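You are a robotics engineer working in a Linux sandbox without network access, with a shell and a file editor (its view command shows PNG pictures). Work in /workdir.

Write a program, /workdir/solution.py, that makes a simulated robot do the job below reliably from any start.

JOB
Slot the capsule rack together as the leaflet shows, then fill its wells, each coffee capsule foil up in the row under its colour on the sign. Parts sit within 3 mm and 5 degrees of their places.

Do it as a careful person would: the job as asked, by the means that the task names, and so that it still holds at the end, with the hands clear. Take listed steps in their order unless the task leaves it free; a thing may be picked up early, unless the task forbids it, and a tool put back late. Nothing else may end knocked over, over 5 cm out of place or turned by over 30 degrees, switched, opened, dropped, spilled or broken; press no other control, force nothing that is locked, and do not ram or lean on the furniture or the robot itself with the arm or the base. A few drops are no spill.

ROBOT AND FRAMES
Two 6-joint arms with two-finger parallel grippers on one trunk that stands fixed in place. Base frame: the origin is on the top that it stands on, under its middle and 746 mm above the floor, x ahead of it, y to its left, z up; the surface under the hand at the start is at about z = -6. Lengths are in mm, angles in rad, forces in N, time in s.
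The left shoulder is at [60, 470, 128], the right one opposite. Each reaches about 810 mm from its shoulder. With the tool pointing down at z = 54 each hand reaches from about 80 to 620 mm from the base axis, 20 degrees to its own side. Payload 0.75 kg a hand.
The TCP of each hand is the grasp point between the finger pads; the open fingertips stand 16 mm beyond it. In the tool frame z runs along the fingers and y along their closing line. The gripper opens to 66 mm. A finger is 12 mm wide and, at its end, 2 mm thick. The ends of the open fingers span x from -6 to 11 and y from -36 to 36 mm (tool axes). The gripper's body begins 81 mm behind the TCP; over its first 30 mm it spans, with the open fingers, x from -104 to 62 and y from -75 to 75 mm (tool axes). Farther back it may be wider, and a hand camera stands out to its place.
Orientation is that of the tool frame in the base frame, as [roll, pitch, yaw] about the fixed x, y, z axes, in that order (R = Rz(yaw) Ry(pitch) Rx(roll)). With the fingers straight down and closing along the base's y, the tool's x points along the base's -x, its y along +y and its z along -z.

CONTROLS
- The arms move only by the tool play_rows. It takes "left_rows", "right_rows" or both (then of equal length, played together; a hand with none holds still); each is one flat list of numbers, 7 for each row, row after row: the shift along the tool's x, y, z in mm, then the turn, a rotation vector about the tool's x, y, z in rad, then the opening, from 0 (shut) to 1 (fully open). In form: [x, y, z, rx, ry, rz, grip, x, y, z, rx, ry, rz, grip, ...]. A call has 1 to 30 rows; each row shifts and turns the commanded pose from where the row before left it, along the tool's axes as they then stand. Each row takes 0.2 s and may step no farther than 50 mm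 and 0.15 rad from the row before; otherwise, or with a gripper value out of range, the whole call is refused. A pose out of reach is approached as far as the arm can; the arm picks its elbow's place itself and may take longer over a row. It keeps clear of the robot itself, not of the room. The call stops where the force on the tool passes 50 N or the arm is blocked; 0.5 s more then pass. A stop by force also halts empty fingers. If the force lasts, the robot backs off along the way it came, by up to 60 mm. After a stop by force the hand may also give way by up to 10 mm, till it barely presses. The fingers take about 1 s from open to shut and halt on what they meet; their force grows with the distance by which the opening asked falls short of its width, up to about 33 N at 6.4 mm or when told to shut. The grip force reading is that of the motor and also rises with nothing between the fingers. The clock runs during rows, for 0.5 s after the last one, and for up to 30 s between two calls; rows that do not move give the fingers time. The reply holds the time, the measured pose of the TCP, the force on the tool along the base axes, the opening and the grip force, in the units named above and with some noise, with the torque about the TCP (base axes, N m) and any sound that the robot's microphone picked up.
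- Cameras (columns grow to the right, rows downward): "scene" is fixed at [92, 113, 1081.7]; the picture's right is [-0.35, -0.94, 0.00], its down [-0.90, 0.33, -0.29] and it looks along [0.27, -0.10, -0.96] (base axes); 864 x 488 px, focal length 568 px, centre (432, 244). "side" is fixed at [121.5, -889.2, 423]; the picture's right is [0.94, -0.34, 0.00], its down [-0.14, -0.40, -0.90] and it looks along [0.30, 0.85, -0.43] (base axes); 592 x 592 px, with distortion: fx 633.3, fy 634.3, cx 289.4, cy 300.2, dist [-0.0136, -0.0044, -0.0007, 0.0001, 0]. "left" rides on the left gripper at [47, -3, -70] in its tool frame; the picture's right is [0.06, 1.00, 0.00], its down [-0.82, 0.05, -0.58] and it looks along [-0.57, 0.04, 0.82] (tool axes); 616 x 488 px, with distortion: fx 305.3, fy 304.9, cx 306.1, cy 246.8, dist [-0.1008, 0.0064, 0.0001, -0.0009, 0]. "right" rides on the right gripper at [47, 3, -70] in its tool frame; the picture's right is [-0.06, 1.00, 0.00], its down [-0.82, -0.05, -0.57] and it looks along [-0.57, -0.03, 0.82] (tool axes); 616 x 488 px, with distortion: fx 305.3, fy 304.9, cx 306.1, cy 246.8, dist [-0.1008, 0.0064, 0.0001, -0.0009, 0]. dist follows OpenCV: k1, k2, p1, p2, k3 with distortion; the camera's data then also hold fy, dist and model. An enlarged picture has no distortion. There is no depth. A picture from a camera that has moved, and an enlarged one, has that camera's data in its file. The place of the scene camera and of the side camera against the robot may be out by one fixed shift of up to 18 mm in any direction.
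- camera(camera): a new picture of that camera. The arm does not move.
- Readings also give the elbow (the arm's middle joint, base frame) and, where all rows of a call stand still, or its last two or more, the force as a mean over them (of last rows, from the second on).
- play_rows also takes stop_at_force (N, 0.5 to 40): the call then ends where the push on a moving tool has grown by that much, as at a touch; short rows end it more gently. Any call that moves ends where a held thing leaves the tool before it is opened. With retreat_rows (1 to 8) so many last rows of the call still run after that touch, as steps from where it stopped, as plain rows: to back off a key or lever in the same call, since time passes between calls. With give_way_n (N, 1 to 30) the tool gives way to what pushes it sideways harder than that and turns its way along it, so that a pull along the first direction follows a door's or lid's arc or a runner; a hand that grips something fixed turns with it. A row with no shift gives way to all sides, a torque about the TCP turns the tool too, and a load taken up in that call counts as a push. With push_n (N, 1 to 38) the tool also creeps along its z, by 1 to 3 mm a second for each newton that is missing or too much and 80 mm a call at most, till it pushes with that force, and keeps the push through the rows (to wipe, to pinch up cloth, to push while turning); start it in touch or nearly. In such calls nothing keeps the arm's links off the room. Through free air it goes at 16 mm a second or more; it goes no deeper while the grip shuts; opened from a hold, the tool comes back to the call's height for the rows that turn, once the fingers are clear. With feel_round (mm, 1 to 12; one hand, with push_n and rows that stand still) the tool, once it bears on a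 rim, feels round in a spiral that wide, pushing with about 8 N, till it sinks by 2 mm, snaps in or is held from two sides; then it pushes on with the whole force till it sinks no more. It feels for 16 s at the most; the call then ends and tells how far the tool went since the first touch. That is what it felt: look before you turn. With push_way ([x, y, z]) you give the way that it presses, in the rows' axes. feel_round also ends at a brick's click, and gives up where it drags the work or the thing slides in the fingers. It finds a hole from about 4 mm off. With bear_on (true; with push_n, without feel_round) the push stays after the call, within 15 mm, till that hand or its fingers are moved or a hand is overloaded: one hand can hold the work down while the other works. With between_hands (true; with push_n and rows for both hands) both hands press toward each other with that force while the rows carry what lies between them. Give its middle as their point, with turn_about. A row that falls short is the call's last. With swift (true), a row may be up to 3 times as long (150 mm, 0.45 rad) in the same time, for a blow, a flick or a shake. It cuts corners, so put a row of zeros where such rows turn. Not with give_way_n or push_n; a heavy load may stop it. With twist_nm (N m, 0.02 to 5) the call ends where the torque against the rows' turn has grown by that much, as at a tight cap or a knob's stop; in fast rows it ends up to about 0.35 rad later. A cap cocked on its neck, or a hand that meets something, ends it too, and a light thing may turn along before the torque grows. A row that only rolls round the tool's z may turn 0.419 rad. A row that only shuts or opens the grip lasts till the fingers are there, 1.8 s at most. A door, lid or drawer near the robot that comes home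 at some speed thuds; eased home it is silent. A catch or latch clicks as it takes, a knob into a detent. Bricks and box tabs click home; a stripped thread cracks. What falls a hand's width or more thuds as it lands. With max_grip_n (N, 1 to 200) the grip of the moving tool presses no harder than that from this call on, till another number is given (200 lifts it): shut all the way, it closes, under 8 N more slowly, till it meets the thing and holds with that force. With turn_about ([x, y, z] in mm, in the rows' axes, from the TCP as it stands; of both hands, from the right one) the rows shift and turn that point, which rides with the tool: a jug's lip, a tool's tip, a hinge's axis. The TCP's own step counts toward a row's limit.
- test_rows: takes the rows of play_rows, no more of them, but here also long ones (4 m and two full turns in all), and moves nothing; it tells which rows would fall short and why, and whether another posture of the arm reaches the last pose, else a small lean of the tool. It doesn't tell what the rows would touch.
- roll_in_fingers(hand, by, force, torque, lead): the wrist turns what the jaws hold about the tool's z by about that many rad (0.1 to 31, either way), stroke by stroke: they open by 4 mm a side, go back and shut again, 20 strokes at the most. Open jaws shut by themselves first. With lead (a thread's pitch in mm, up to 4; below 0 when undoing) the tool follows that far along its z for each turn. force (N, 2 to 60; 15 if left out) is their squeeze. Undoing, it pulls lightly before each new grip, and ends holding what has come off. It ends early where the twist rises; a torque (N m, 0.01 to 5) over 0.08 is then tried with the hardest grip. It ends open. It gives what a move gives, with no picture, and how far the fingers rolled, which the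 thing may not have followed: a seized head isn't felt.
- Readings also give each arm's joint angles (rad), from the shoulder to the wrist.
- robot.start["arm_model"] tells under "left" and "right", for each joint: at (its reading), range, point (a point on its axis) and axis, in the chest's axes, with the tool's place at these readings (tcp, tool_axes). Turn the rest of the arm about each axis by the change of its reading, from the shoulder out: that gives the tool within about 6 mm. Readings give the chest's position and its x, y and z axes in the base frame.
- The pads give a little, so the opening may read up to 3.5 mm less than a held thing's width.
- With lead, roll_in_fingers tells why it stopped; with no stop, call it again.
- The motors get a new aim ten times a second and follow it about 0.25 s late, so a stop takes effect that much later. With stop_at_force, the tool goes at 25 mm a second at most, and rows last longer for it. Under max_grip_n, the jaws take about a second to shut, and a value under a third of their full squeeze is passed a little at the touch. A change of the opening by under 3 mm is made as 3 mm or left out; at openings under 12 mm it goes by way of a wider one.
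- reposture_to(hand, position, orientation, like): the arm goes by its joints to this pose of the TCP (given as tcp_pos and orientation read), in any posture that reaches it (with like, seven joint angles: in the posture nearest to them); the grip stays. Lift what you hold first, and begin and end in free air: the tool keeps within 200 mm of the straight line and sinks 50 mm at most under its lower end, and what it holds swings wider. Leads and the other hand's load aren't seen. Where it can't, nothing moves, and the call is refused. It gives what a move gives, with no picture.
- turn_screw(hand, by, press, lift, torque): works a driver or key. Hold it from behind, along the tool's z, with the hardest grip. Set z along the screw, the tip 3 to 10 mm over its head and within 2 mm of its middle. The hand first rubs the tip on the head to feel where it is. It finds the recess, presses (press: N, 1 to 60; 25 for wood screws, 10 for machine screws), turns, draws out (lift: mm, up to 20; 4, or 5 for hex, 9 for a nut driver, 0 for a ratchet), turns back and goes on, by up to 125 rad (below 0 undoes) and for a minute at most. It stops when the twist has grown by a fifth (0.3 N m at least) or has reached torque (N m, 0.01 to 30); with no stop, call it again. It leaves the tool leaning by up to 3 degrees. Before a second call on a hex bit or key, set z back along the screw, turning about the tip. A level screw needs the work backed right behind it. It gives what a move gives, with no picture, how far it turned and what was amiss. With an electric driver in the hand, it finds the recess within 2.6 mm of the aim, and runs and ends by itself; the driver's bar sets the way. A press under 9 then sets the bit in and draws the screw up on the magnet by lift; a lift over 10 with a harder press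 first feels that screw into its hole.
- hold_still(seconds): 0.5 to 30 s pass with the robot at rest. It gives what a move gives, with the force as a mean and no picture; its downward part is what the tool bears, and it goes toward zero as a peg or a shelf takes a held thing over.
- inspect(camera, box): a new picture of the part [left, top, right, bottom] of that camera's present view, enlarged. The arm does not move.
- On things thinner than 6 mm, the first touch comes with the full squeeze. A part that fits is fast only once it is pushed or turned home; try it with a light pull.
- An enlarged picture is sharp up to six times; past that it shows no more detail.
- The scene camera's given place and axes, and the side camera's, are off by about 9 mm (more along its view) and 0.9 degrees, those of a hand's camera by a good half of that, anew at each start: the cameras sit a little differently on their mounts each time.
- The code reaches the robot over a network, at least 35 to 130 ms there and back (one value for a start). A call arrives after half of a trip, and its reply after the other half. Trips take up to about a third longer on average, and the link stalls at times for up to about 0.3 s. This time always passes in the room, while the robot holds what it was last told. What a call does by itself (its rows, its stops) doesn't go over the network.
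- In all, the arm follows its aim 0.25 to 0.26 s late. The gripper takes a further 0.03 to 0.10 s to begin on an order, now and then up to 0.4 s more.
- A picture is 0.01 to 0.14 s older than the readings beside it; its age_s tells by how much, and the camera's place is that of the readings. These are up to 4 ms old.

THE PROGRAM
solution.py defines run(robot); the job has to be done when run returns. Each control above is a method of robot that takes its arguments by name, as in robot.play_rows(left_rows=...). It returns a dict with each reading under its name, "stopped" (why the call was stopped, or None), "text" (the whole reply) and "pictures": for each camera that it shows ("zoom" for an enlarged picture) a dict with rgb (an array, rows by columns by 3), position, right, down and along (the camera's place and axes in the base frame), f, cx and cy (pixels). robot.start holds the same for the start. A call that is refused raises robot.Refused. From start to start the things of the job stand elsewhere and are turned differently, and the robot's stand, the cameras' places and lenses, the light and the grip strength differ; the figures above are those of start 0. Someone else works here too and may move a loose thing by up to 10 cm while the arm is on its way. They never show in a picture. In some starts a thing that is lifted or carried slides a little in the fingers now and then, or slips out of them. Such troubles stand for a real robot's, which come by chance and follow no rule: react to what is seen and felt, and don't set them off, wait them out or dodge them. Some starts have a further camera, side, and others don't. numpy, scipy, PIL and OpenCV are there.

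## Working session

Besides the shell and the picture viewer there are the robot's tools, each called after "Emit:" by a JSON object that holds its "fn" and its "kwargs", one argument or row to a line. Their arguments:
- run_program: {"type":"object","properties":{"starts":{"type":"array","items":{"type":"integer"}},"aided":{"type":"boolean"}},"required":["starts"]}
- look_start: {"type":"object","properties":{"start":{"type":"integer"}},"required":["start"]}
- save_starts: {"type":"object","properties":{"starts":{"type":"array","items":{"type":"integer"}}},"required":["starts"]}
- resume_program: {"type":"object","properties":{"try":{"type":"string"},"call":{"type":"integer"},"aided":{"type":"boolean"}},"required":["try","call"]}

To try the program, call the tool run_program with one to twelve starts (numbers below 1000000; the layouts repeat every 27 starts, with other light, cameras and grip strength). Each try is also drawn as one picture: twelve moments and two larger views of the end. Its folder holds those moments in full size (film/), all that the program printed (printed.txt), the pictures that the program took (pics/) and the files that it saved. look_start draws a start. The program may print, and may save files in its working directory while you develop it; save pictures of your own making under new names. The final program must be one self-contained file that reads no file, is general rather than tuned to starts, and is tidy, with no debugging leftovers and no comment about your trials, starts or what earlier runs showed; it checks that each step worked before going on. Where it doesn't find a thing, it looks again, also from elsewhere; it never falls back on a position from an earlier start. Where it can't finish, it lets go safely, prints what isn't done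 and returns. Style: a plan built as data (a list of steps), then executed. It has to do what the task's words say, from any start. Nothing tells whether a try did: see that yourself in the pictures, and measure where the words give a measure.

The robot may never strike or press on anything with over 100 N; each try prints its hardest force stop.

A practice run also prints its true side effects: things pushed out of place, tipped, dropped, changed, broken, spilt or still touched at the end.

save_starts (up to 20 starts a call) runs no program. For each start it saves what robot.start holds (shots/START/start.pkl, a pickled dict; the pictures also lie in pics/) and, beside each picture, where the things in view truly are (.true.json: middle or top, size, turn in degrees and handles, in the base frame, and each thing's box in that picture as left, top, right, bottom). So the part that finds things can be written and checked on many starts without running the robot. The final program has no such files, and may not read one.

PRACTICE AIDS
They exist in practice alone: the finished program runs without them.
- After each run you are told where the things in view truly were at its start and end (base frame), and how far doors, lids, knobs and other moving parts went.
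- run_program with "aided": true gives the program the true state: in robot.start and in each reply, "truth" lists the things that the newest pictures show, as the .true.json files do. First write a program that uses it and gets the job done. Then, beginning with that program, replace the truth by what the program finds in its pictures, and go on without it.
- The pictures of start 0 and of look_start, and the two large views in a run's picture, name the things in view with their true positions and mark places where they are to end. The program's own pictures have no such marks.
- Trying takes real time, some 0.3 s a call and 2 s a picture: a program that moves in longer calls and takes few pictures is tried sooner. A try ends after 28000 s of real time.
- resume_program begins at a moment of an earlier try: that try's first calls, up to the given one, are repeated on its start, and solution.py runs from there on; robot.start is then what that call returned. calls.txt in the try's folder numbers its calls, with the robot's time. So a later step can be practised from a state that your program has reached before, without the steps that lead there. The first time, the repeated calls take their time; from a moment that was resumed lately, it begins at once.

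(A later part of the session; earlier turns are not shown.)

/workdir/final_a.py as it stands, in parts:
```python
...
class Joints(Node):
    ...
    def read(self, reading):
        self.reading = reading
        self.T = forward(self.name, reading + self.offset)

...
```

View /tmp/a.png

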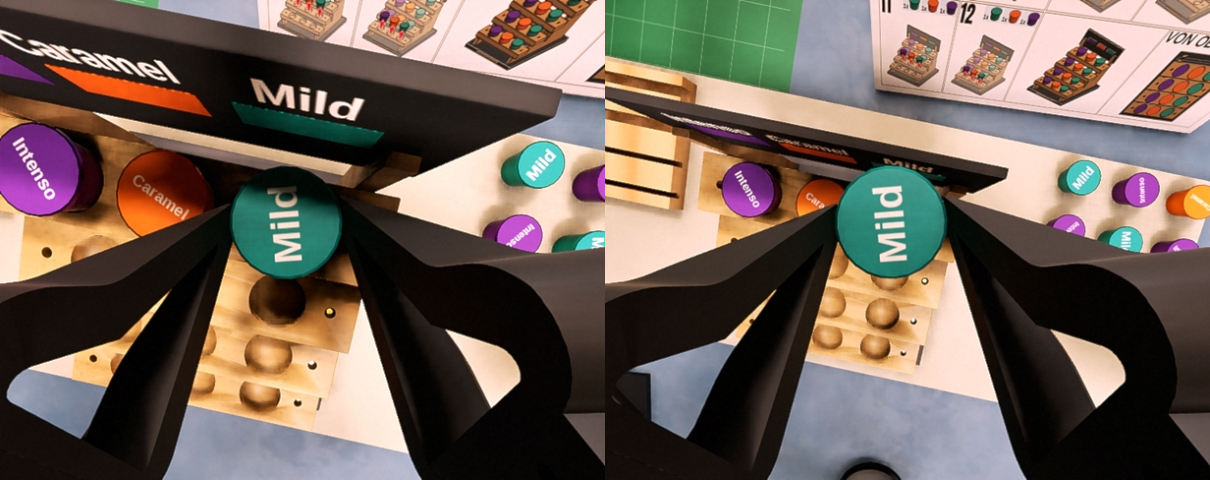

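Emit:
{"fn": "run_program", "kwargs": {
  "starts": [295,296,297,298,299,300,301,302,303,304,305,306]
}}

```text
start 295: the program ran to its end; ended at 1337 s after 1010 calls; force stops 0; side effects: none; picture: runs/032_start295/film.png
truly, at the start (base frame, mm): slate foot middle [336.0, -11.0, 10.0], turned -91.0 degrees; stepped side middle [510.0, 297.0, 91.0], turned -91.0 degrees; stepped side middle [464.0, 298.0, 91.0], turned -91.0 degrees; cross rail middle [378.0, 299.0, 26.0], turned -91.0 degrees; flavour sign middle [420.0, 298.0, 42.0], turned -91.0 degrees; capsule shelf middle [304.0, 299.0, 11.0], turned -89.0 degrees; coffee capsule middle [366.0, -206.0, 15.0], turned -91.0 degrees; coffee capsule middle [364.0, -354.0, 15.0], turned 3.0 degrees; coffee capsule middle [365.0, -280.0, 15.0], turned -44.0 degrees; capsule shelf middle [127.0, 270.0, 8.0], turned -28.0 degrees; coffee capsule middle [433.0, -281.0, 15.0], turned 144.0 degrees; coffee capsule middle [502.0, -208.0, 15.0], turned -75.0 degrees; coffee capsule middle [431.0, -180.0, 15.0], turned -170.0 degrees; capsule shelf middle [292.0, -316.0, 11.0], turned -92.0 degrees; coffee capsule middle [431.0, -429.0, 15.0], turned -122.0 degrees; coffee capsule middle [363.0, -428.0, 15.0], turned 50.0 degrees
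truly, at the end (base frame, mm): slate foot middle [336.0, -11.0, 10.0], turned -91.0 degrees; stepped side middle [335.0, -106.0, 87.0], turned -1.0 degrees; stepped side middle [337.0, 84.0, 87.0], turned -1.0 degrees; cross rail middle [337.0, -11.0, 73.0], turned 89.0 degrees; flavour sign middle [440.0, -12.0, 166.0], turned -91.0 degrees; capsule shelf middle [352.0, -11.0, 97.0], turned 89.0 degrees; coffee capsule middle [405.0, 49.0, 132.0], turned 175.0 degrees; coffee capsule middle [353.0, -11.0, 108.0], turned 169.0 degrees; coffee capsule middle [351.0, -70.0, 108.0], turned 113.0 degrees; capsule shelf middle [248.0, -10.0, 49.0], turned 89.0 degrees; coffee capsule middle [354.0, 50.0, 108.0], turned 57.0 degrees; coffee capsule middle [404.0, -11.0, 132.0], turned -135.0 degrees; coffee capsule middle [404.0, -71.0, 132.0], turned 59.0 degrees; capsule shelf middle [404.0, -11.0, 121.0], turned 89.0 degrees; coffee capsule middle [249.0, 50.0, 60.0], turned 149.0 degrees; coffee capsule middle [300.0, -10.0, 84.0], turned -138.0 degrees
second shelf: the left arm was stopped: stopped in row 6 (left hand): the held thing left the tool; the commanded pose is now the measured one
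capsule 2 of the second shelf: the orange capsule 4 isn't where it was
The rack is built and filled.

start 296: the program ran to its end; ended at 1068 s after 936 calls; force stops 0; side effects: none; picture: runs/032_start296/film.png
truly, at the start (base frame, mm): slate foot middle [376.0, 44.0, 12.0], turned -2.0 degrees; stepped side middle [537.0, 314.0, 93.0], turned -90.0 degrees; stepped side middle [491.0, 314.0, 93.0], turned -90.0 degrees; cross rail middle [405.0, 315.0, 28.0], turned -90.0 degrees; flavour sign middle [447.0, 315.0, 44.0], turned -90.0 degrees; capsule shelf middle [331.0, 315.0, 13.0], turned -89.0 degrees; coffee capsule middle [395.0, -190.0, 17.0], turned -90.0 degrees; coffee capsule middle [395.0, -338.0, 17.0], turned 4.0 degrees; coffee capsule middle [395.0, -264.0, 17.0], turned -43.0 degrees; capsule shelf middle [197.0, 237.0, 11.0], turned -90.0 degrees; coffee capsule middle [536.0, -258.0, 17.0], turned -72.0 degrees; coffee capsule middle [540.0, -146.0, 17.0], turned 79.0 degrees; coffee capsule middle [463.0, -190.0, 17.0], turned 98.0 degrees; capsule shelf middle [323.0, -300.0, 13.0], turned -91.0 degrees; coffee capsule middle [462.0, -412.0, 17.0], turned -121.0 degrees; coffee capsule middle [394.0, -412.0, 17.0], turned 51.0 degrees
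truly, at the end (base frame, mm): slate foot middle [376.0, 44.0, 12.0], turned -2.0 degrees; stepped side middle [471.0, 41.0, 89.0], turned 88.0 degrees; stepped side middle [281.0, 48.0, 89.0], turned 88.0 degrees; cross rail middle [376.0, 46.0, 75.0], turned 178.0 degrees; flavour sign middle [379.0, 149.0, 168.0], turned -2.0 degrees; capsule shelf middle [378.0, 113.0, 123.0], turned 178.0 degrees; coffee capsule middle [318.0, 115.0, 134.0], turned 12.0 degrees; coffee capsule middle [377.0, 62.0, 110.0], turned 165.0 degrees; coffee capsule middle [436.0, 8.0, 86.0], turned -66.0 degrees; capsule shelf middle [377.0, 62.0, 99.0], turned 178.0 degrees; coffee capsule middle [317.0, 64.0, 110.0], turned 7.0 degrees; coffee capsule middle [378.0, 113.0, 134.0], turned 92.0 degrees; coffee capsule middle [437.0, 59.0, 110.0], turned -139.0 degrees; capsule shelf middle [375.0, 10.0, 75.0], turned 178.0 degrees; coffee capsule middle [313.0, -39.0, 62.0], turned 24.0 degrees; coffee capsule middle [376.0, 10.0, 86.0], turned -114.0 degrees
third shelf: the shelf 1 isn't where it was
The rack is built and filled.

start 297: the program ran to its end; ended at 1371 s after 1039 calls; force stops 0; side effects: none; picture: runs/032_start297/film.png
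truly, at the start (base frame, mm): slate foot middle [368.0, 34.0, 9.0], turned -95.0 degrees; stepped side middle [523.0, 315.0, 90.0], turned -91.0 degrees; stepped side middle [477.0, 315.0, 90.0], turned -91.0 degrees; cross rail middle [391.0, 316.0, 25.0], turned -91.0 degrees; flavour sign middle [433.0, 316.0, 41.0], turned -91.0 degrees; capsule shelf middle [145.0, 251.0, 7.0], turned -103.0 degrees; coffee capsule middle [378.0, -189.0, 14.0], turned -91.0 degrees; coffee capsule middle [377.0, -337.0, 14.0], turned 3.0 degrees; coffee capsule middle [378.0, -263.0, 14.0], turned -44.0 degrees; capsule shelf middle [291.0, 366.0, 10.0], turned 96.0 degrees; coffee capsule middle [446.0, -263.0, 14.0], turned 144.0 degrees; coffee capsule middle [514.0, -190.0, 14.0], turned -75.0 degrees; coffee capsule middle [446.0, -189.0, 14.0], turned 97.0 degrees; capsule shelf middle [305.0, -298.0, 10.0], turned -92.0 degrees; coffee capsule middle [266.0, -462.0, 11.0], turned -106.0 degrees; coffee capsule middle [376.0, -410.0, 14.0], turned 50.0 degrees
truly, at the end (base frame, mm): slate foot middle [374.0, 33.0, 9.0], turned -96.0 degrees; stepped side middle [364.0, -62.0, 86.0], turned -6.0 degrees; stepped side middle [383.0, 127.0, 86.0], turned -6.0 degrees; cross rail middle [375.0, 33.0, 73.0], turned 84.0 degrees; flavour sign middle [477.0, 22.0, 165.0], turned -96.0 degrees; capsule shelf middle [442.0, 25.0, 120.0], turned 84.0 degrees; coffee capsule middle [448.0, 84.0, 131.0], turned -34.0 degrees; coffee capsule middle [390.0, 31.0, 107.0], turned 88.0 degrees; coffee capsule middle [384.0, -28.0, 107.0], turned 25.0 degrees; capsule shelf middle [390.0, 31.0, 96.0], turned -96.0 degrees; coffee capsule middle [397.0, 90.0, 107.0], turned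 76.0 degrees; coffee capsule middle [442.0, 25.0, 131.0], turned -126.0 degrees; coffee capsule middle [436.0, -35.0, 131.0], turned 123.0 degrees; capsule shelf middle [337.0, 36.0, 72.0], turned 84.0 degrees; coffee capsule middle [293.0, 101.0, 59.0], turned 25.0 degrees; coffee capsule middle [338.0, 36.0, 83.0], turned 150.0 degrees
capsule 2 of the top shelf: the orange capsule 2 isn't where it was
The rack is built and filled.

start 298: the program ran to its end; ended at 1268 s after 1009 calls; force stops 0; side effects: none; picture: runs/032_start298/film.png
truly, at the start (base frame, mm): slate foot middle [377.0, 61.0, 11.0], turned -17.0 degrees; stepped side middle [547.0, 356.0, 92.0], turned -90.0 degrees; stepped side middle [501.0, 356.0, 92.0], turned -90.0 degrees; cross rail middle [415.0, 356.0, 27.0], turned -90.0 degrees; flavour sign middle [457.0, 356.0, 43.0], turned -90.0 degrees; capsule shelf middle [341.0, 356.0, 12.0], turned -89.0 degrees; coffee capsule middle [408.0, -149.0, 16.0], turned -90.0 degrees; coffee capsule middle [408.0, -297.0, 16.0], turned 4.0 degrees; coffee capsule middle [408.0, -223.0, 16.0], turned -43.0 degrees; capsule shelf middle [172.0, 316.0, 10.0], turned 178.0 degrees; coffee capsule middle [476.0, -223.0, 16.0], turned 145.0 degrees; coffee capsule middle [544.0, -149.0, 16.0], turned -74.0 degrees; coffee capsule middle [476.0, -149.0, 16.0], turned 98.0 degrees; capsule shelf middle [336.0, -259.0, 12.0], turned -91.0 degrees; coffee capsule middle [475.0, -371.0, 16.0], turned -121.0 degrees; coffee capsule middle [407.0, -371.0, 16.0], turned 51.0 degrees
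truly, at the end (base frame, mm): slate foot middle [377.0, 61.0, 11.0], turned -17.0 degrees; stepped side middle [468.0, 33.0, 88.0], turned 73.0 degrees; stepped side middle [287.0, 90.0, 88.0], turned 73.0 degrees; cross rail middle [378.0, 63.0, 74.0], turned -17.0 degrees; flavour sign middle [409.0, 161.0, 167.0], turned -17.0 degrees; capsule shelf middle [398.0, 127.0, 122.0], turned 163.0 degrees; coffee capsule middle [341.0, 144.0, 133.0], turned -3.0 degrees; coffee capsule middle [382.0, 78.0, 109.0], turned 145.0 degrees; coffee capsule middle [440.0, 60.0, 109.0], turned 81.0 degrees; capsule shelf middle [383.0, 78.0, 98.0], turned -17.0 degrees; coffee capsule middle [326.0, 96.0, 109.0], turned 130.0 degrees; coffee capsule middle [398.0, 127.0, 133.0], turned 17.0 degrees; coffee capsule middle [455.0, 109.0, 133.0], turned 69.0 degrees; capsule shelf middle [367.0, 28.0, 74.0], turned -17.0 degrees; coffee capsule middle [293.0, -4.0, 61.0], turned 73.0 degrees; coffee capsule middle [367.0, 29.0, 85.0], turned -148.0 degrees
second shelf: the left arm was stopped: stopped in row 6 (left hand): the held thing left the tool; the commanded pose is now the measured one
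capsule 2 of the second shelf: the teal capsule 3 isn't where it was
capsule 3 of the second shelf: the teal capsule 3 isn't where it was
The rack is built and filled.

start 299: the program ran to its end; ended at 1179 s after 926 calls; force stops 0; side effects: none; picture: runs/032_start299/film.png
truly, at the start (base frame, mm): slate foot middle [431.0, 45.0, 7.0], turned -90.0 degrees; stepped side middle [570.0, 344.0, 88.0], turned -91.0 degrees; stepped side middle [524.0, 345.0, 88.0], turned -91.0 degrees; cross rail middle [438.0, 346.0, 23.0], turned -91.0 degrees; flavour sign middle [480.0, 346.0, 39.0], turned -91.0 degrees; capsule shelf middle [259.0, 410.0, 8.0], turned 32.0 degrees; coffee capsule middle [422.0, -159.0, 12.0], turned -91.0 degrees; coffee capsule middle [419.0, -307.0, 12.0], turned 3.0 degrees; coffee capsule middle [421.0, -233.0, 12.0], turned -44.0 degrees; capsule shelf middle [199.0, 248.0, 6.0], turned 13.0 degrees; coffee capsule middle [488.0, -234.0, 12.0], turned 144.0 degrees; coffee capsule middle [558.0, -161.0, 12.0], turned -75.0 degrees; coffee capsule middle [490.0, -160.0, 12.0], turned 97.0 degrees; capsule shelf middle [348.0, -267.0, 8.0], turned -92.0 degrees; coffee capsule middle [486.0, -382.0, 12.0], turned -122.0 degrees; coffee capsule middle [418.0, -381.0, 12.0], turned 50.0 degrees
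truly, at the end (base frame, mm): slate foot middle [432.0, 45.0, 7.0], turned -90.0 degrees; stepped side middle [432.0, -49.0, 84.0], turned 0.0 degrees; stepped side middle [431.0, 141.0, 84.0], turned 0.0 degrees; cross rail middle [433.0, 46.0, 70.0], turned -90.0 degrees; flavour sign middle [536.0, 46.0, 163.0], turned -90.0 degrees; capsule shelf middle [344.0, 46.0, 46.0], turned 90.0 degrees; coffee capsule middle [499.0, 106.0, 129.0], turned -59.0 degrees; coffee capsule middle [448.0, 46.0, 105.0], turned -69.0 degrees; coffee capsule middle [449.0, -14.0, 105.0], turned -135.0 degrees; capsule shelf middle [499.0, 46.0, 118.0], turned -90.0 degrees; coffee capsule middle [448.0, 106.0, 105.0], turned 84.0 degrees; coffee capsule middle [500.0, 46.0, 129.0], turned -47.0 degrees; coffee capsule middle [499.0, -14.0, 129.0], turned 24.0 degrees; capsule shelf middle [396.0, 45.0, 70.0], turned 91.0 degrees; coffee capsule middle [344.0, 107.0, 57.0], turned -33.0 degrees; coffee capsule middle [396.0, 45.0, 81.0], turned 155.0 degrees
The rack is built and filled.

start 300: the program ran to its end; ended at 1247 s after 949 calls; force stops 0; side effects: none; picture: runs/032_start300/film.png
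truly, at the start (base frame, mm): slate foot middle [332.0, 23.0, 7.0], turned -90.0 degrees; stepped side middle [503.0, 333.0, 88.0], turned -90.0 degrees; stepped side middle [457.0, 333.0, 88.0], turned -90.0 degrees; cross rail middle [371.0, 333.0, 23.0], turned -90.0 degrees; flavour sign middle [413.0, 333.0, 39.0], turned -90.0 degrees; capsule shelf middle [297.0, 333.0, 8.0], turned -89.0 degrees; coffee capsule middle [363.0, -172.0, 12.0], turned -90.0 degrees; coffee capsule middle [363.0, -320.0, 12.0], turned 4.0 degrees; coffee capsule middle [363.0, -246.0, 12.0], turned -43.0 degrees; capsule shelf middle [92.0, 235.0, 4.0], turned -55.0 degrees; coffee capsule middle [431.0, -246.0, 12.0], turned 145.0 degrees; coffee capsule middle [499.0, -172.0, 12.0], turned -74.0 degrees; coffee capsule middle [431.0, -172.0, 12.0], turned 98.0 degrees; capsule shelf middle [291.0, -282.0, 8.0], turned -91.0 degrees; coffee capsule middle [431.0, -394.0, 12.0], turned -121.0 degrees; coffee capsule middle [312.0, -446.0, 9.0], turned 110.0 degrees
truly, at the end (base frame, mm): slate foot middle [332.0, 24.0, 7.0], turned -90.0 degrees; stepped side middle [332.0, -71.0, 84.0], turned 0.0 degrees; stepped side middle [332.0, 119.0, 84.0], turned 0.0 degrees; cross rail middle [334.0, 24.0, 70.0], turned 90.0 degrees; flavour sign middle [436.0, 23.0, 163.0], turned -90.0 degrees; capsule shelf middle [401.0, 24.0, 118.0], turned 90.0 degrees; coffee capsule middle [401.0, 84.0, 129.0], turned 139.0 degrees; coffee capsule middle [348.0, 24.0, 105.0], turned 98.0 degrees; coffee capsule middle [349.0, -37.0, 105.0], turned 30.0 degrees; capsule shelf middle [296.0, 24.0, 70.0], turned 90.0 degrees; coffee capsule middle [348.0, 83.0, 105.0], turned -144.0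 degrees; coffee capsule middle [401.0, 23.0, 129.0], turned -121.0 degrees; coffee capsule middle [401.0, -36.0, 129.0], turned 19.0 degrees; capsule shelf middle [349.0, 23.0, 94.0], turned 90.0 degrees; coffee capsule middle [245.0, 84.0, 57.0], turned -29.0 degrees; coffee capsule middle [245.0, 24.0, 57.0], turned -68.0 degrees
The rack is built and filled.

start 301: the program ran to its end; ended at 1219 s after 980 calls; force stops 0; side effects: none; picture: runs/032_start301/film.png
truly, at the start (base frame, mm): slate foot middle [369.0, 62.0, 10.0], turned -86.0 degrees; stepped side middle [519.0, 383.0, 91.0], turned -86.0 degrees; stepped side middle [473.0, 380.0, 91.0], turned -86.0 degrees; cross rail middle [388.0, 374.0, 26.0], turned -86.0 degrees; flavour sign middle [430.0, 377.0, 42.0], turned -86.0 degrees; capsule shelf middle [314.0, 369.0, 11.0], turned -85.0 degrees; coffee capsule middle [414.0, -130.0, 15.0], turned -86.0 degrees; coffee capsule middle [424.0, -278.0, 15.0], turned 8.0 degrees; coffee capsule middle [419.0, -204.0, 15.0], turned -39.0 degrees; capsule shelf middle [149.0, 259.0, 3.0], turned 95.0 degrees; coffee capsule middle [487.0, -200.0, 15.0], turned 149.0 degrees; coffee capsule middle [549.0, -74.0, 15.0], turned 165.0 degrees; coffee capsule middle [482.0, -126.0, 15.0], turned 102.0 degrees; capsule shelf middle [350.0, -245.0, 11.0], turned -87.0 degrees; coffee capsule middle [497.0, -347.0, 15.0], turned -117.0 degrees; coffee capsule middle [429.0, -352.0, 15.0], turned 55.0 degrees
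truly, at the end (base frame, mm): slate foot middle [370.0, 62.0, 10.0], turned -86.0 degrees; stepped side middle [376.0, -33.0, 87.0], turned 4.0 degrees; stepped side middle [364.0, 157.0, 87.0], turned 4.0 degrees; cross rail middle [371.0, 62.0, 73.0], turned 94.0 degrees; flavour sign middle [474.0, 69.0, 166.0], turned -86.0 degrees; capsule shelf middle [438.0, 67.0, 121.0], turned 94.0 degrees; coffee capsule middle [434.0, 127.0, 132.0], turned -127.0 degrees; coffee capsule middle [386.0, 63.0, 108.0], turned 83.0 degrees; coffee capsule middle [390.0, 3.0, 108.0], turned -118.0 degrees; capsule shelf middle [386.0, 63.0, 97.0], turned -86.0 degrees; coffee capsule middle [382.0, 122.0, 108.0], turned -146.0 degrees; coffee capsule middle [438.0, 67.0, 132.0], turned 129.0 degrees; coffee capsule middle [443.0, 7.0, 132.0], turned 43.0 degrees; capsule shelf middle [335.0, 61.0, 73.0], turned 94.0 degrees; coffee capsule middle [279.0, 117.0, 60.0], turned -163.0 degrees; coffee capsule middle [335.0, 61.0, 84.0], turned -21.0 degrees
capsule 2 of the third shelf: the orange capsule 3 hasn't stayed in its seat
The rack is built and filled.

start 302: the program ran to its end; ended at 1282 s after 1014 calls; force stops 0; side effects: none; picture: runs/032_start302/film.png
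truly, at the start (base frame, mm): slate foot middle [337.0, -15.0, 11.0], turned -77.0 degrees; stepped side middle [524.0, 325.0, 92.0], turned -85.0 degrees; stepped side middle [478.0, 321.0, 92.0], turned -85.0 degrees; cross rail middle [393.0, 314.0, 27.0], turned -85.0 degrees; flavour sign middle [435.0, 317.0, 43.0], turned -85.0 degrees; capsule shelf middle [316.0, 368.0, 12.0], turned 99.0 degrees; coffee capsule middle [425.0, -190.0, 16.0], turned -85.0 degrees; coffee capsule middle [437.0, -337.0, 16.0], turned 9.0 degrees; coffee capsule middle [431.0, -264.0, 16.0], turned -38.0 degrees; capsule shelf middle [237.0, 297.0, 12.0], turned -87.0 degrees; coffee capsule middle [499.0, -258.0, 16.0], turned 150.0 degrees; coffee capsule middle [561.0, -140.0, 16.0], turned 50.0 degrees; coffee capsule middle [493.0, -185.0, 16.0], turned 103.0 degrees; capsule shelf middle [362.0, -305.0, 12.0], turned -86.0 degrees; coffee capsule middle [511.0, -406.0, 16.0], turned -116.0 degrees; coffee capsule middle [443.0, -411.0, 16.0], turned 56.0 degrees
truly, at the end (base frame, mm): slate foot middle [338.0, -15.0, 11.0], turned -77.0 degrees; stepped side middle [360.0, -107.0, 88.0], turned 13.0 degrees; stepped side middle [317.0, 78.0, 88.0], turned 13.0 degrees; cross rail middle [340.0, -14.0, 75.0], turned 103.0 degrees; flavour sign middle [440.0, 8.0, 167.0], turned -77.0 degrees; capsule shelf middle [253.0, -35.0, 50.0], turned 103.0 degrees; coffee capsule middle [392.0, 59.0, 133.0], turned -148.0 degrees; coffee capsule middle [354.0, -11.0, 109.0], turned 112.0 degrees; coffee capsule middle [369.0, -68.0, 109.0], turned 3.0 degrees; capsule shelf middle [304.0, -23.0, 74.0], turned 103.0 degrees; coffee capsule middle [341.0, 48.0, 109.0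], turned 108.0 degrees; coffee capsule middle [405.0, 1.0, 133.0], turned 18.0 degrees; coffee capsule middle [420.0, -58.0, 133.0], turned 71.0 degrees; capsule shelf middle [405.0, 0.0, 122.0], turned 103.0 degrees; coffee capsule middle [240.0, 24.0, 61.0], turned 113.0 degrees; coffee capsule middle [304.0, -23.0, 85.0], turned -170.0 degrees
capsule 2 of the second shelf: the orange capsule 4 hasn't stayed in its seat
capsule 3 of the third shelf: the right arm was stopped: stopped in row 15 (right hand): the held thing left the tool; the commanded pose is now the measured one
The rack is built and filled.

start 303: the program ran to its end; ended at 1274 s after 970 calls; force stops 0; side effects: none; picture: runs/032_start303/film.png
truly, at the start (base frame, mm): slate foot middle [357.0, 81.0, 8.0], turned -90.0 degrees; stepped side middle [530.0, 390.0, 89.0], turned -90.0 degrees; stepped side middle [484.0, 390.0, 89.0], turned -90.0 degrees; cross rail middle [398.0, 390.0, 24.0], turned -90.0 degrees; flavour sign middle [440.0, 390.0, 40.0], turned -90.0 degrees; capsule shelf middle [290.0, 365.0, 9.0], turned 83.0 degrees; coffee capsule middle [388.0, -115.0, 13.0], turned -90.0 degrees; coffee capsule middle [387.0, -263.0, 13.0], turned 4.0 degrees; coffee capsule middle [388.0, -189.0, 13.0], turned -43.0 degrees; capsule shelf middle [191.0, 378.0, 8.0], turned 89.0 degrees; coffee capsule middle [456.0, -189.0, 13.0], turned 145.0 degrees; coffee capsule middle [527.0, -91.0, 13.0], turned 135.0 degrees; coffee capsule middle [456.0, -115.0, 13.0], turned 98.0 degrees; capsule shelf middle [316.0, -224.0, 9.0], turned -91.0 degrees; coffee capsule middle [455.0, -337.0, 13.0], turned -121.0 degrees; coffee capsule middle [387.0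, -337.0, 13.0], turned 51.0 degrees
truly, at the end (base frame, mm): slate foot middle [357.0, 81.0, 8.0], turned -90.0 degrees; stepped side middle [358.0, -14.0, 85.0], turned 0.0 degrees; stepped side middle [359.0, 176.0, 85.0], turned 0.0 degrees; cross rail middle [359.0, 81.0, 72.0], turned 90.0 degrees; flavour sign middle [462.0, 80.0, 164.0], turned -90.0 degrees; capsule shelf middle [426.0, 81.0, 119.0], turned -90.0 degrees; coffee capsule middle [426.0, 141.0, 130.0], turned -50.0 degrees; coffee capsule middle [374.0, 81.0, 106.0], turned -74.0 degrees; coffee capsule middle [374.0, 21.0, 106.0], turned -136.0 degrees; capsule shelf middle [374.0, 81.0, 95.0], turned -90.0 degrees; coffee capsule middle [374.0, 141.0, 106.0], turned 78.0 degrees; coffee capsule middle [425.0, 82.0, 130.0], turned 88.0 degrees; coffee capsule middle [425.0, 21.0, 130.0], turned 21.0 degrees; capsule shelf middle [323.0, 81.0, 71.0], turned 90.0 degrees; coffee capsule middle [270.0, 142.0, 58.0], turned -8.0 degrees; coffee capsule middle [323.0, 82.0, 82.0], turned 126.0 degrees
capsule 1 of the bottom shelf: the purple capsule 1 hasn't stayed in its seat
The rack is built and filled.

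start 304: the program ran to its end; ended at 1276 s after 938 calls; force stops 0; side effects: none; picture: runs/032_start304/film.png
truly, at the start (base frame, mm): slate foot middle [340.0, 50.0, 10.0], turned -94.0 degrees; stepped side middle [532.0, 347.0, 91.0], turned -94.0 degrees; stepped side middle [486.0, 351.0, 91.0], turned -94.0 degrees; cross rail middle [400.0, 357.0, 26.0], turned -94.0 degrees; flavour sign middle [442.0, 354.0, 42.0], turned -94.0 degrees; capsule shelf middle [327.0, 362.0, 11.0], turned -93.0 degrees; coffee capsule middle [358.0, -146.0, 15.0], turned -94.0 degrees; coffee capsule middle [347.0, -294.0, 15.0], turned 0.0 degrees; coffee capsule middle [353.0, -220.0, 15.0], turned -47.0 degrees; capsule shelf middle [244.0, 363.0, 11.0], turned -96.0 degrees; coffee capsule middle [420.0, -225.0, 15.0], turned 141.0 degrees; coffee capsule middle [493.0, -156.0, 15.0], turned -78.0 degrees; coffee capsule middle [426.0, -151.0, 15.0], turned 94.0 degrees; capsule shelf middle [278.0, -251.0, 11.0], turned -95.0 degrees; coffee capsule middle [375.0, -424.0, 12.0], turned 70.0 degrees; coffee capsule middle [307.0, -418.0, 12.0], turned -138.0 degrees
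truly, at the end (base frame, mm): slate foot middle [340.0, 50.0, 10.0], turned -94.0 degrees; stepped side middle [334.0, -44.0, 87.0], turned -4.0 degrees; stepped side middle [347.0, 145.0, 87.0], turned -4.0 degrees; cross rail middle [342.0, 50.0, 73.0], turned 86.0 degrees; flavour sign middle [444.0, 43.0, 166.0], turned -94.0 degrees; capsule shelf middle [409.0, 46.0, 121.0], turned 86.0 degrees; coffee capsule middle [413.0, 106.0, 132.0], turned -55.0 degrees; coffee capsule middle [357.0, 50.0, 108.0], turned 84.0 degrees; coffee capsule middle [353.0, -10.0, 108.0], turned 11.0 degrees; capsule shelf middle [357.0, 50.0, 97.0], turned 86.0 degrees; coffee capsule middle [361.0, 109.0, 108.0], turned -148.0 degrees; coffee capsule middle [409.0, 47.0, 132.0], turned -142.0 degrees; coffee capsule middle [405.0, -13.0, 132.0], turned 18.0 degrees; capsule shelf middle [305.0, 54.0, 73.0], turned 86.0 degrees; coffee capsule middle [257.0, 118.0, 60.0], turned -168.0 degrees; coffee capsule middle [253.0, 58.0, 60.0], turned 24.0 degrees
The rack is built and filled.

start 305: the program ran to its end; ended at 1278 s after 993 calls; force stops 0; side effects: none; picture: runs/032_start305/film.png
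truly, at the start (base frame, mm): slate foot middle [348.0, 102.0, 11.0], turned -92.0 degrees; stepped side middle [532.0, 404.0, 92.0], turned -92.0 degrees; stepped side middle [486.0, 406.0, 92.0], turned -92.0 degrees; cross rail middle [400.0, 410.0, 27.0], turned -92.0 degrees; flavour sign middle [442.0, 408.0, 43.0], turned -92.0 degrees; capsule shelf middle [326.0, 413.0, 12.0], turned -91.0 degrees; coffee capsule middle [372.0, -94.0, 16.0], turned -92.0 degrees; coffee capsule middle [366.0, -242.0, 16.0], turned 2.0 degrees; coffee capsule middle [369.0, -168.0, 16.0], turned -45.0 degrees; capsule shelf middle [211.0, 404.0, 12.0], turned -89.0 degrees; coffee capsule middle [437.0, -171.0, 16.0], turned 143.0 degrees; coffee capsule middle [511.0, -26.0, 16.0], turned 106.0 degrees; coffee capsule middle [477.0, -96.0, 16.0], turned 54.0 degrees; capsule shelf middle [296.0, -201.0, 12.0], turned -93.0 degrees; coffee capsule middle [431.0, -319.0, 16.0], turned -123.0 degrees; coffee capsule middle [363.0, -316.0, 16.0], turned 49.0 degrees
truly, at the end (base frame, mm): slate foot middle [348.0, 102.0, 11.0], turned -92.0 degrees; stepped side middle [345.0, 7.0, 88.0], turned -2.0 degrees; stepped side middle [352.0, 197.0, 88.0], turned -2.0 degrees; cross rail middle [350.0, 102.0, 74.0], turned -92.0 degrees; flavour sign middle [452.0, 98.0, 166.0], turned -92.0 degrees; capsule shelf middle [416.0, 99.0, 121.0], turned 88.0 degrees; coffee capsule middle [418.0, 159.0, 132.0], turned -54.0 degrees; coffee capsule middle [365.0, 102.0, 108.0], turned 78.0 degrees; coffee capsule middle [362.0, 42.0, 108.0], turned -152.0 degrees; capsule shelf middle [364.0, 102.0, 97.0], turned 88.0 degrees; coffee capsule middle [368.0, 162.0, 108.0], turned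 -156.0 degrees; coffee capsule middle [416.0, 99.0, 132.0], turned 58.0 degrees; coffee capsule middle [414.0, 40.0, 132.0], turned 6.0 degrees; capsule shelf middle [313.0, 103.0, 73.0], turned 88.0 degrees; coffee capsule middle [263.0, 166.0, 60.0], turned -35.0 degrees; coffee capsule middle [313.0, 103.0, 84.0], turned 137.0 degrees
capsule 3 of the top shelf: the teal capsule 3 isn't where it was
The rack is built and filled.

start 306: the program ran to its end; ended at 1724 s after 1229 calls; force stops 0; side effects: none; picture: runs/032_start306/film.png
truly, at the start (base frame, mm): slate foot middle [465.0, 84.0, 6.0], turned -177.0 degrees; stepped side middle [540.0, 409.0, 87.0], turned -87.0 degrees; stepped side middle [494.0, 406.0, 87.0], turned -87.0 degrees; cross rail middle [409.0, 401.0, 22.0], turned -87.0 degrees; flavour sign middle [450.0, 404.0, 38.0], turned -87.0 degrees; capsule shelf middle [335.0, 397.0, 7.0], turned -85.0 degrees; coffee capsule middle [432.0, -103.0, 11.0], turned -87.0 degrees; coffee capsule middle [441.0, -251.0, 11.0], turned 7.0 degrees; coffee capsule middle [300.0, -37.0, 11.0], turned -148.0 degrees; capsule shelf middle [233.0, 422.0, 7.0], turned -105.0 degrees; coffee capsule middle [470.0, -181.0, 11.0], turned -80.0 degrees; coffee capsule middle [568.0, -95.0, 11.0], turned -71.0 degrees; coffee capsule middle [500.0, -99.0, 11.0], turned 101.0 degrees; capsule shelf middle [367.0, -217.0, 7.0], turned -88.0 degrees; coffee capsule middle [368.0, -382.0, 8.0], turned 143.0 degrees; coffee capsule middle [446.0, -325.0, 11.0], turned 54.0 degrees
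truly, at the end (base frame, mm): slate foot middle [465.0, 84.0, 6.0], turned -177.0 degrees; stepped side middle [560.0, 89.0, 83.0], turned -87.0 degrees; stepped side middle [371.0, 78.0, 83.0], turned -87.0 degrees; cross rail middle [465.0, 82.0, 69.0], turned -177.0 degrees; flavour sign middle [471.0, -21.0, 162.0], turned -177.0 degrees; capsule shelf middle [470.0, 15.0, 117.0], turned 3.0 degrees; coffee capsule middle [530.0, 18.0, 128.0], turned -136.0 degrees; coffee capsule middle [467.0, 67.0, 104.0], turned -8.0 degrees; coffee capsule middle [410.0, 11.0, 128.0], turned -178.0 degrees; capsule shelf middle [467.0, 67.0, 93.0], turned 3.0 degrees; coffee capsule middle [527.0, 70.0, 104.0], turned 167.0 degrees; coffee capsule middle [470.0, 15.0, 128.0], turned 22.0 degrees; coffee capsule middle [408.0, 63.0, 104.0], turned 135.0 degrees; capsule shelf middle [464.0, 119.0, 69.0], turned 3.0 degrees; coffee capsule middle [521.0, 174.0, 56.0], turned 111.0 degrees; coffee capsule middle [465.0, 119.0, 80.0], turned 30.0 degrees
capsule 1 of the top shelf: the purple capsule 4 isn't where it was
The rack is built and filled.
```

```bash
cd /workdir; ./fin2 032 295:336,-11,10,-91 296:376,44,12,-2 297:374,33,9,-96 298:377,61,11,-17 299:432,45,7,-90 300:332,24,7,-90 301:370,62,10,-86 302:338,-15,11,-77 303:357,81,8,-90 304:340,50,10,-94 305:348,102,11,-92 306:465,84,6,-177
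python - <<'E'
import re
s=open('t70.py').read()
a=s.index('T={');b=s.index('sh=[')
T='''T={
295:"f336,-11,10,-91 s335,-106,87,-1 s337,84,87,-1 r337,-11,73,89 g440,-12,166,-91 h352,-11,97,89 c405,49,132 c353,-11,108 c351,-70,108 h248,-10,49,89 c354,50,108 c404,-11,132 c404,-71,132 h404,-11,121,89 c249,50,60 c300,-10,84",
296:"f376,44,12,-2 s471,41,89,88 s281,48,89,88 r376,46,75,178 g379,149,168,-2 h378,113,123,178 c318,115,134 c377,62,110 c436,8,86 h377,62,99,178 c317,64,110 c378,113,134 c437,59,110 h375,10,75,178 c313,-39,62 c376,10,86",
297:"f374,33,9,-96 s364,-62,86,-6 s383,127,86,-6 r375,33,73,84 g477,22,165,-96 h442,25,120,84 c448,84,131 c390,31,107 c384,-28,107 h390,31,96,-96 c397,90,107 c442,25,131 c436,-35,131 h337,36,72,84 c293,101,59 c338,36,83",
298:"f377,61,11,-17 s468,33,88,73 s287,90,88,73 r378,63,74,-17 g409,161,167,-17 h398,127,122,163 c341,144,133 c382,78,109 c440,60,109 h383,78,98,-17 c326,96,109 c398,127,133 c455,109,133 h367,28,74,-17 c293,-4,61 c367,29,85",
299:"f432,45,7,-90 s432,-49,84,0 s431,141,84,0 r433,46,70,-90 g536,46,163,-90 h344,46,46,90 c499,106,129 c448,46,105 c449,-14,105 h499,46,118,-90 c448,106,105 c500,46,129 c499,-14,129 h396,45,70,91 c344,107,57 c396,45,81",
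300:"f332,24,7,-90 s332,-71,84,0 s332,119,84,0 r334,24,70,90 g436,23,163,-90 h401,24,118,90 c401,84,129 c348,24,105 c349,-37,105 h296,24,70,90 c348,83,105 c401,23,129 c401,-36,129 h349,23,94,90 c245,84,57 c245,24,57",
301:"f370,62,10,-86 s376,-33,87,4 s364,157,87,4 r371,62,73,94 g474,69,166,-86 h438,67,121,94 c434,127,132 c386,63,108 c390,3,108 h386,63,97,-86 c382,122,108 c438,67,132 c443,7,132 h335,61,73,94 c279,117,60 c335,61,84",
302:"f338,-15,11,-77 s360,-107,88,13 s317,78,88,13 r340,-14,75,103 g440,8,167,-77 h253,-35,50,103 c392,59,133 c354,-11,109 c369,-68,109 h304,-23,74,103 c341,48,109 c405,1,133 c420,-58,133 h405,0,122,103 c240,24,61 c304,-23,85",
303:"f357,81,8,-90 s358,-14,85,0 s359,176,85,0 r359,81,72,90 g462,80,164,-90 h426,81,119,-90 c426,141,130 c374,81,106 c374,21,106 h374,81,95,-90 c374,141,106 c425,82,130 c425,21,130 h323,81,71,90 c270,142,58 c323,82,82",
304:"f340,50,10,-94 s334,-44,87,-4 s347,145,87,-4 r342,50,73,86 g444,43,166,-94 h409,46,121,86 c413,106,132 c357,50,108 c353,-10,108 h357,50,97,86 c361,109,108 c409,47,132 c405,-13,132 h305,54,73,86 c257,118,60 c253,58,60",
305:"f348,102,11,-92 s345,7,88,-2 s352,197,88,-2 r350,102,74,-92 g452,98,166,-92 h416,99,121,88 c418,159,132 c365,102,108 c362,42,108 h364,102,97,88 c368,162,108 c416,99,132 c414,40,132 h313,103,73,88 c263,166,60 c313,103,84",
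306:"f465,84,6,-177 s560,89,83,-87 s371,78,83,-87 r465,82,69,-177 g471,-21,162,-177 h470,15,117,3 c530,18,128 c467,67,104 c410,11,128 h467,67,93,3 c527,70,104 c470,15,128 c408,63,104 h464,119,69,3 c521,174,56 c465,119,80"}
'''
open('t71.py','w').write(s[:a]+T+s[b:])
E
python t71.py; cmp solution.py final_a.py && cmp solution.py runs/032_start306/solution.py && echo same; cat runs/03[12]_*/printed.txt | sed -E 's/^[^:]*: //; s/(purple|orange|teal) //; s/[0-9]+//g; s/(left|right) (arm|hand)/X/g' | sort | uniq -c; grep -l "left the tool" runs/03[12]_*/printed.txt | wc -l; grep -l "where it was" runs/03[12]_*/printed.txt | wc -l
```

```text
295 worst mm (1.7, 'c') worst deg 0.0
296 worst mm (2.9, 'c') worst deg 0.0
297 worst mm (1.6, 'c') worst deg 0.0
298 worst mm (2.8, 'c') worst deg 0.0
299 worst mm (2.1, 'c') worst deg 1.0
300 worst mm (1.5, 'h') worst deg 0.0
301 worst mm (1.8, 'h') worst deg 0.0
302 worst mm (2.7, 'c') worst deg 0.0
303 worst mm (2.3, 'c') worst deg 0.0
304 worst mm (2.2, 'c') worst deg 0.0
305 worst mm (2.1, 'c') worst deg 0.0
306 worst mm (2.8, 'c') worst deg 0.0
foot pose refined inside its rounding (0.5 mm, 0.5 deg); capsules also against their own shelf
295 dyaw 0.47 {'s': 0.1, 'r': 0.0, 'g': 0.0, 'h': 0.8, 'c': 1.9} in well 1.4
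296 dyaw 0.03 {'s': 0.7, 'r': 1.0, 'g': 1.2, 'h': 2.1, 'c': 2.9} in well 1.0
297 dyaw -0.11 {'s': 1.2, 'r': 1.0, 'g': 0.4, 'h': 1.5, 'c': 1.5} in well 1.0
298 dyaw -0.50 {'s': 0.7, 'r': 1.3, 'g': 1.1, 'h': 2.2, 'c': 2.5} in well 1.0
299 dyaw 0.22 {'s': 1.2, 'r': 1.0, 'g': 0.6, 'h': 1.4, 'c': 2.4} in well 1.0
300 dyaw -0.15 {'s': 0.3, 'r': 1.0, 'g': 0.7, 'h': 1.5, 'c': 1.6} in well 1.4
301 dyaw -0.28 {'s': 0.3, 'r': 0.1, 'g': 0.3, 'h': 1.7, 'c': 1.7} in well 0.9
302 dyaw 0.05 {'s': 0.8, 'r': 1.6, 'g': 0.8, 'h': 1.2, 'c': 2.7} in well 1.6
303 dyaw -0.28 {'s': 1.5, 'r': 1.4, 'g': 1.1, 'h': 2.1, 'c': 2.2} in well 1.4
304 dyaw 0.05 {'s': 0.9, 'r': 1.0, 'g': 0.3, 'h': 1.8, 'c': 2.2} in well 1.0
305 dyaw -0.27 {'s': 0.8, 'r': 1.0, 'g': 1.0, 'h': 1.2, 'c': 1.8} in well 1.9
306 dyaw 0.36 {'s': 0.9, 'r': 1.0, 'g': 1.2, 'h': 1.6, 'c': 2.5} in well 1.3
s [-0.13  0.31  0.  ] [0.42 0.57 0.  ]
r [-0.12  0.7   0.25] [0.33 0.5  0.43]
g [ 0.06  0.41 -0.08] [0.43 0.5  0.28]
h [-0.18  0.7   0.42] [0.66 0.75 0.28]
c [-0.33  0.85  0.42] [0.8  0.73 0.28]
same
     24 The rack is built and filled.
      7 the X was stopped: stopped in row  (X): the held thing left the tool; the commanded pose is now the measured one
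      3 the capsule  hasn't stayed in its seat
      9 the capsule  isn't where it was
      1 the shelf  has turned too far in the fingers
      1 the shelf  isn't seen in the fingers
      5 the shelf  isn't where it was
6
13
```

View /tmp/a.png

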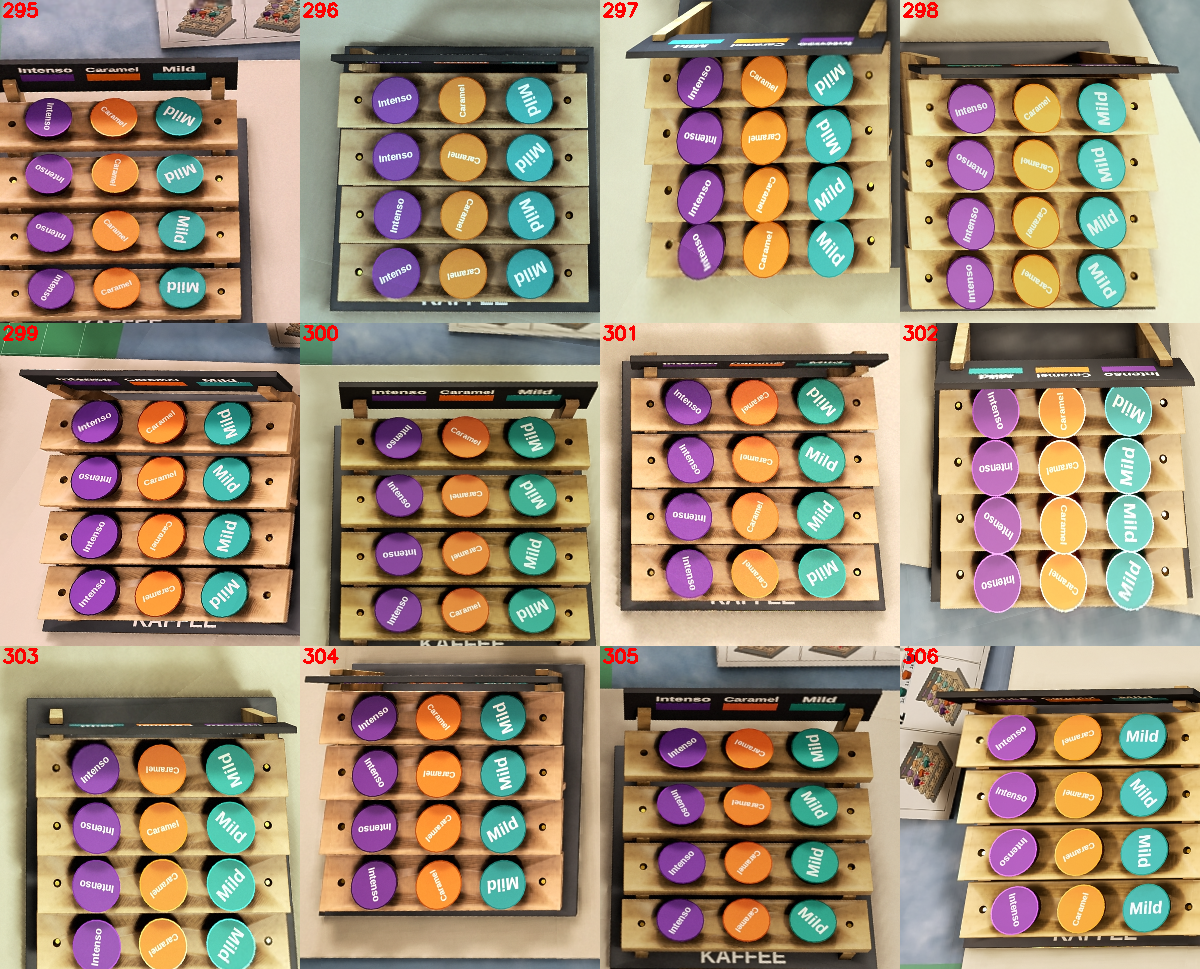

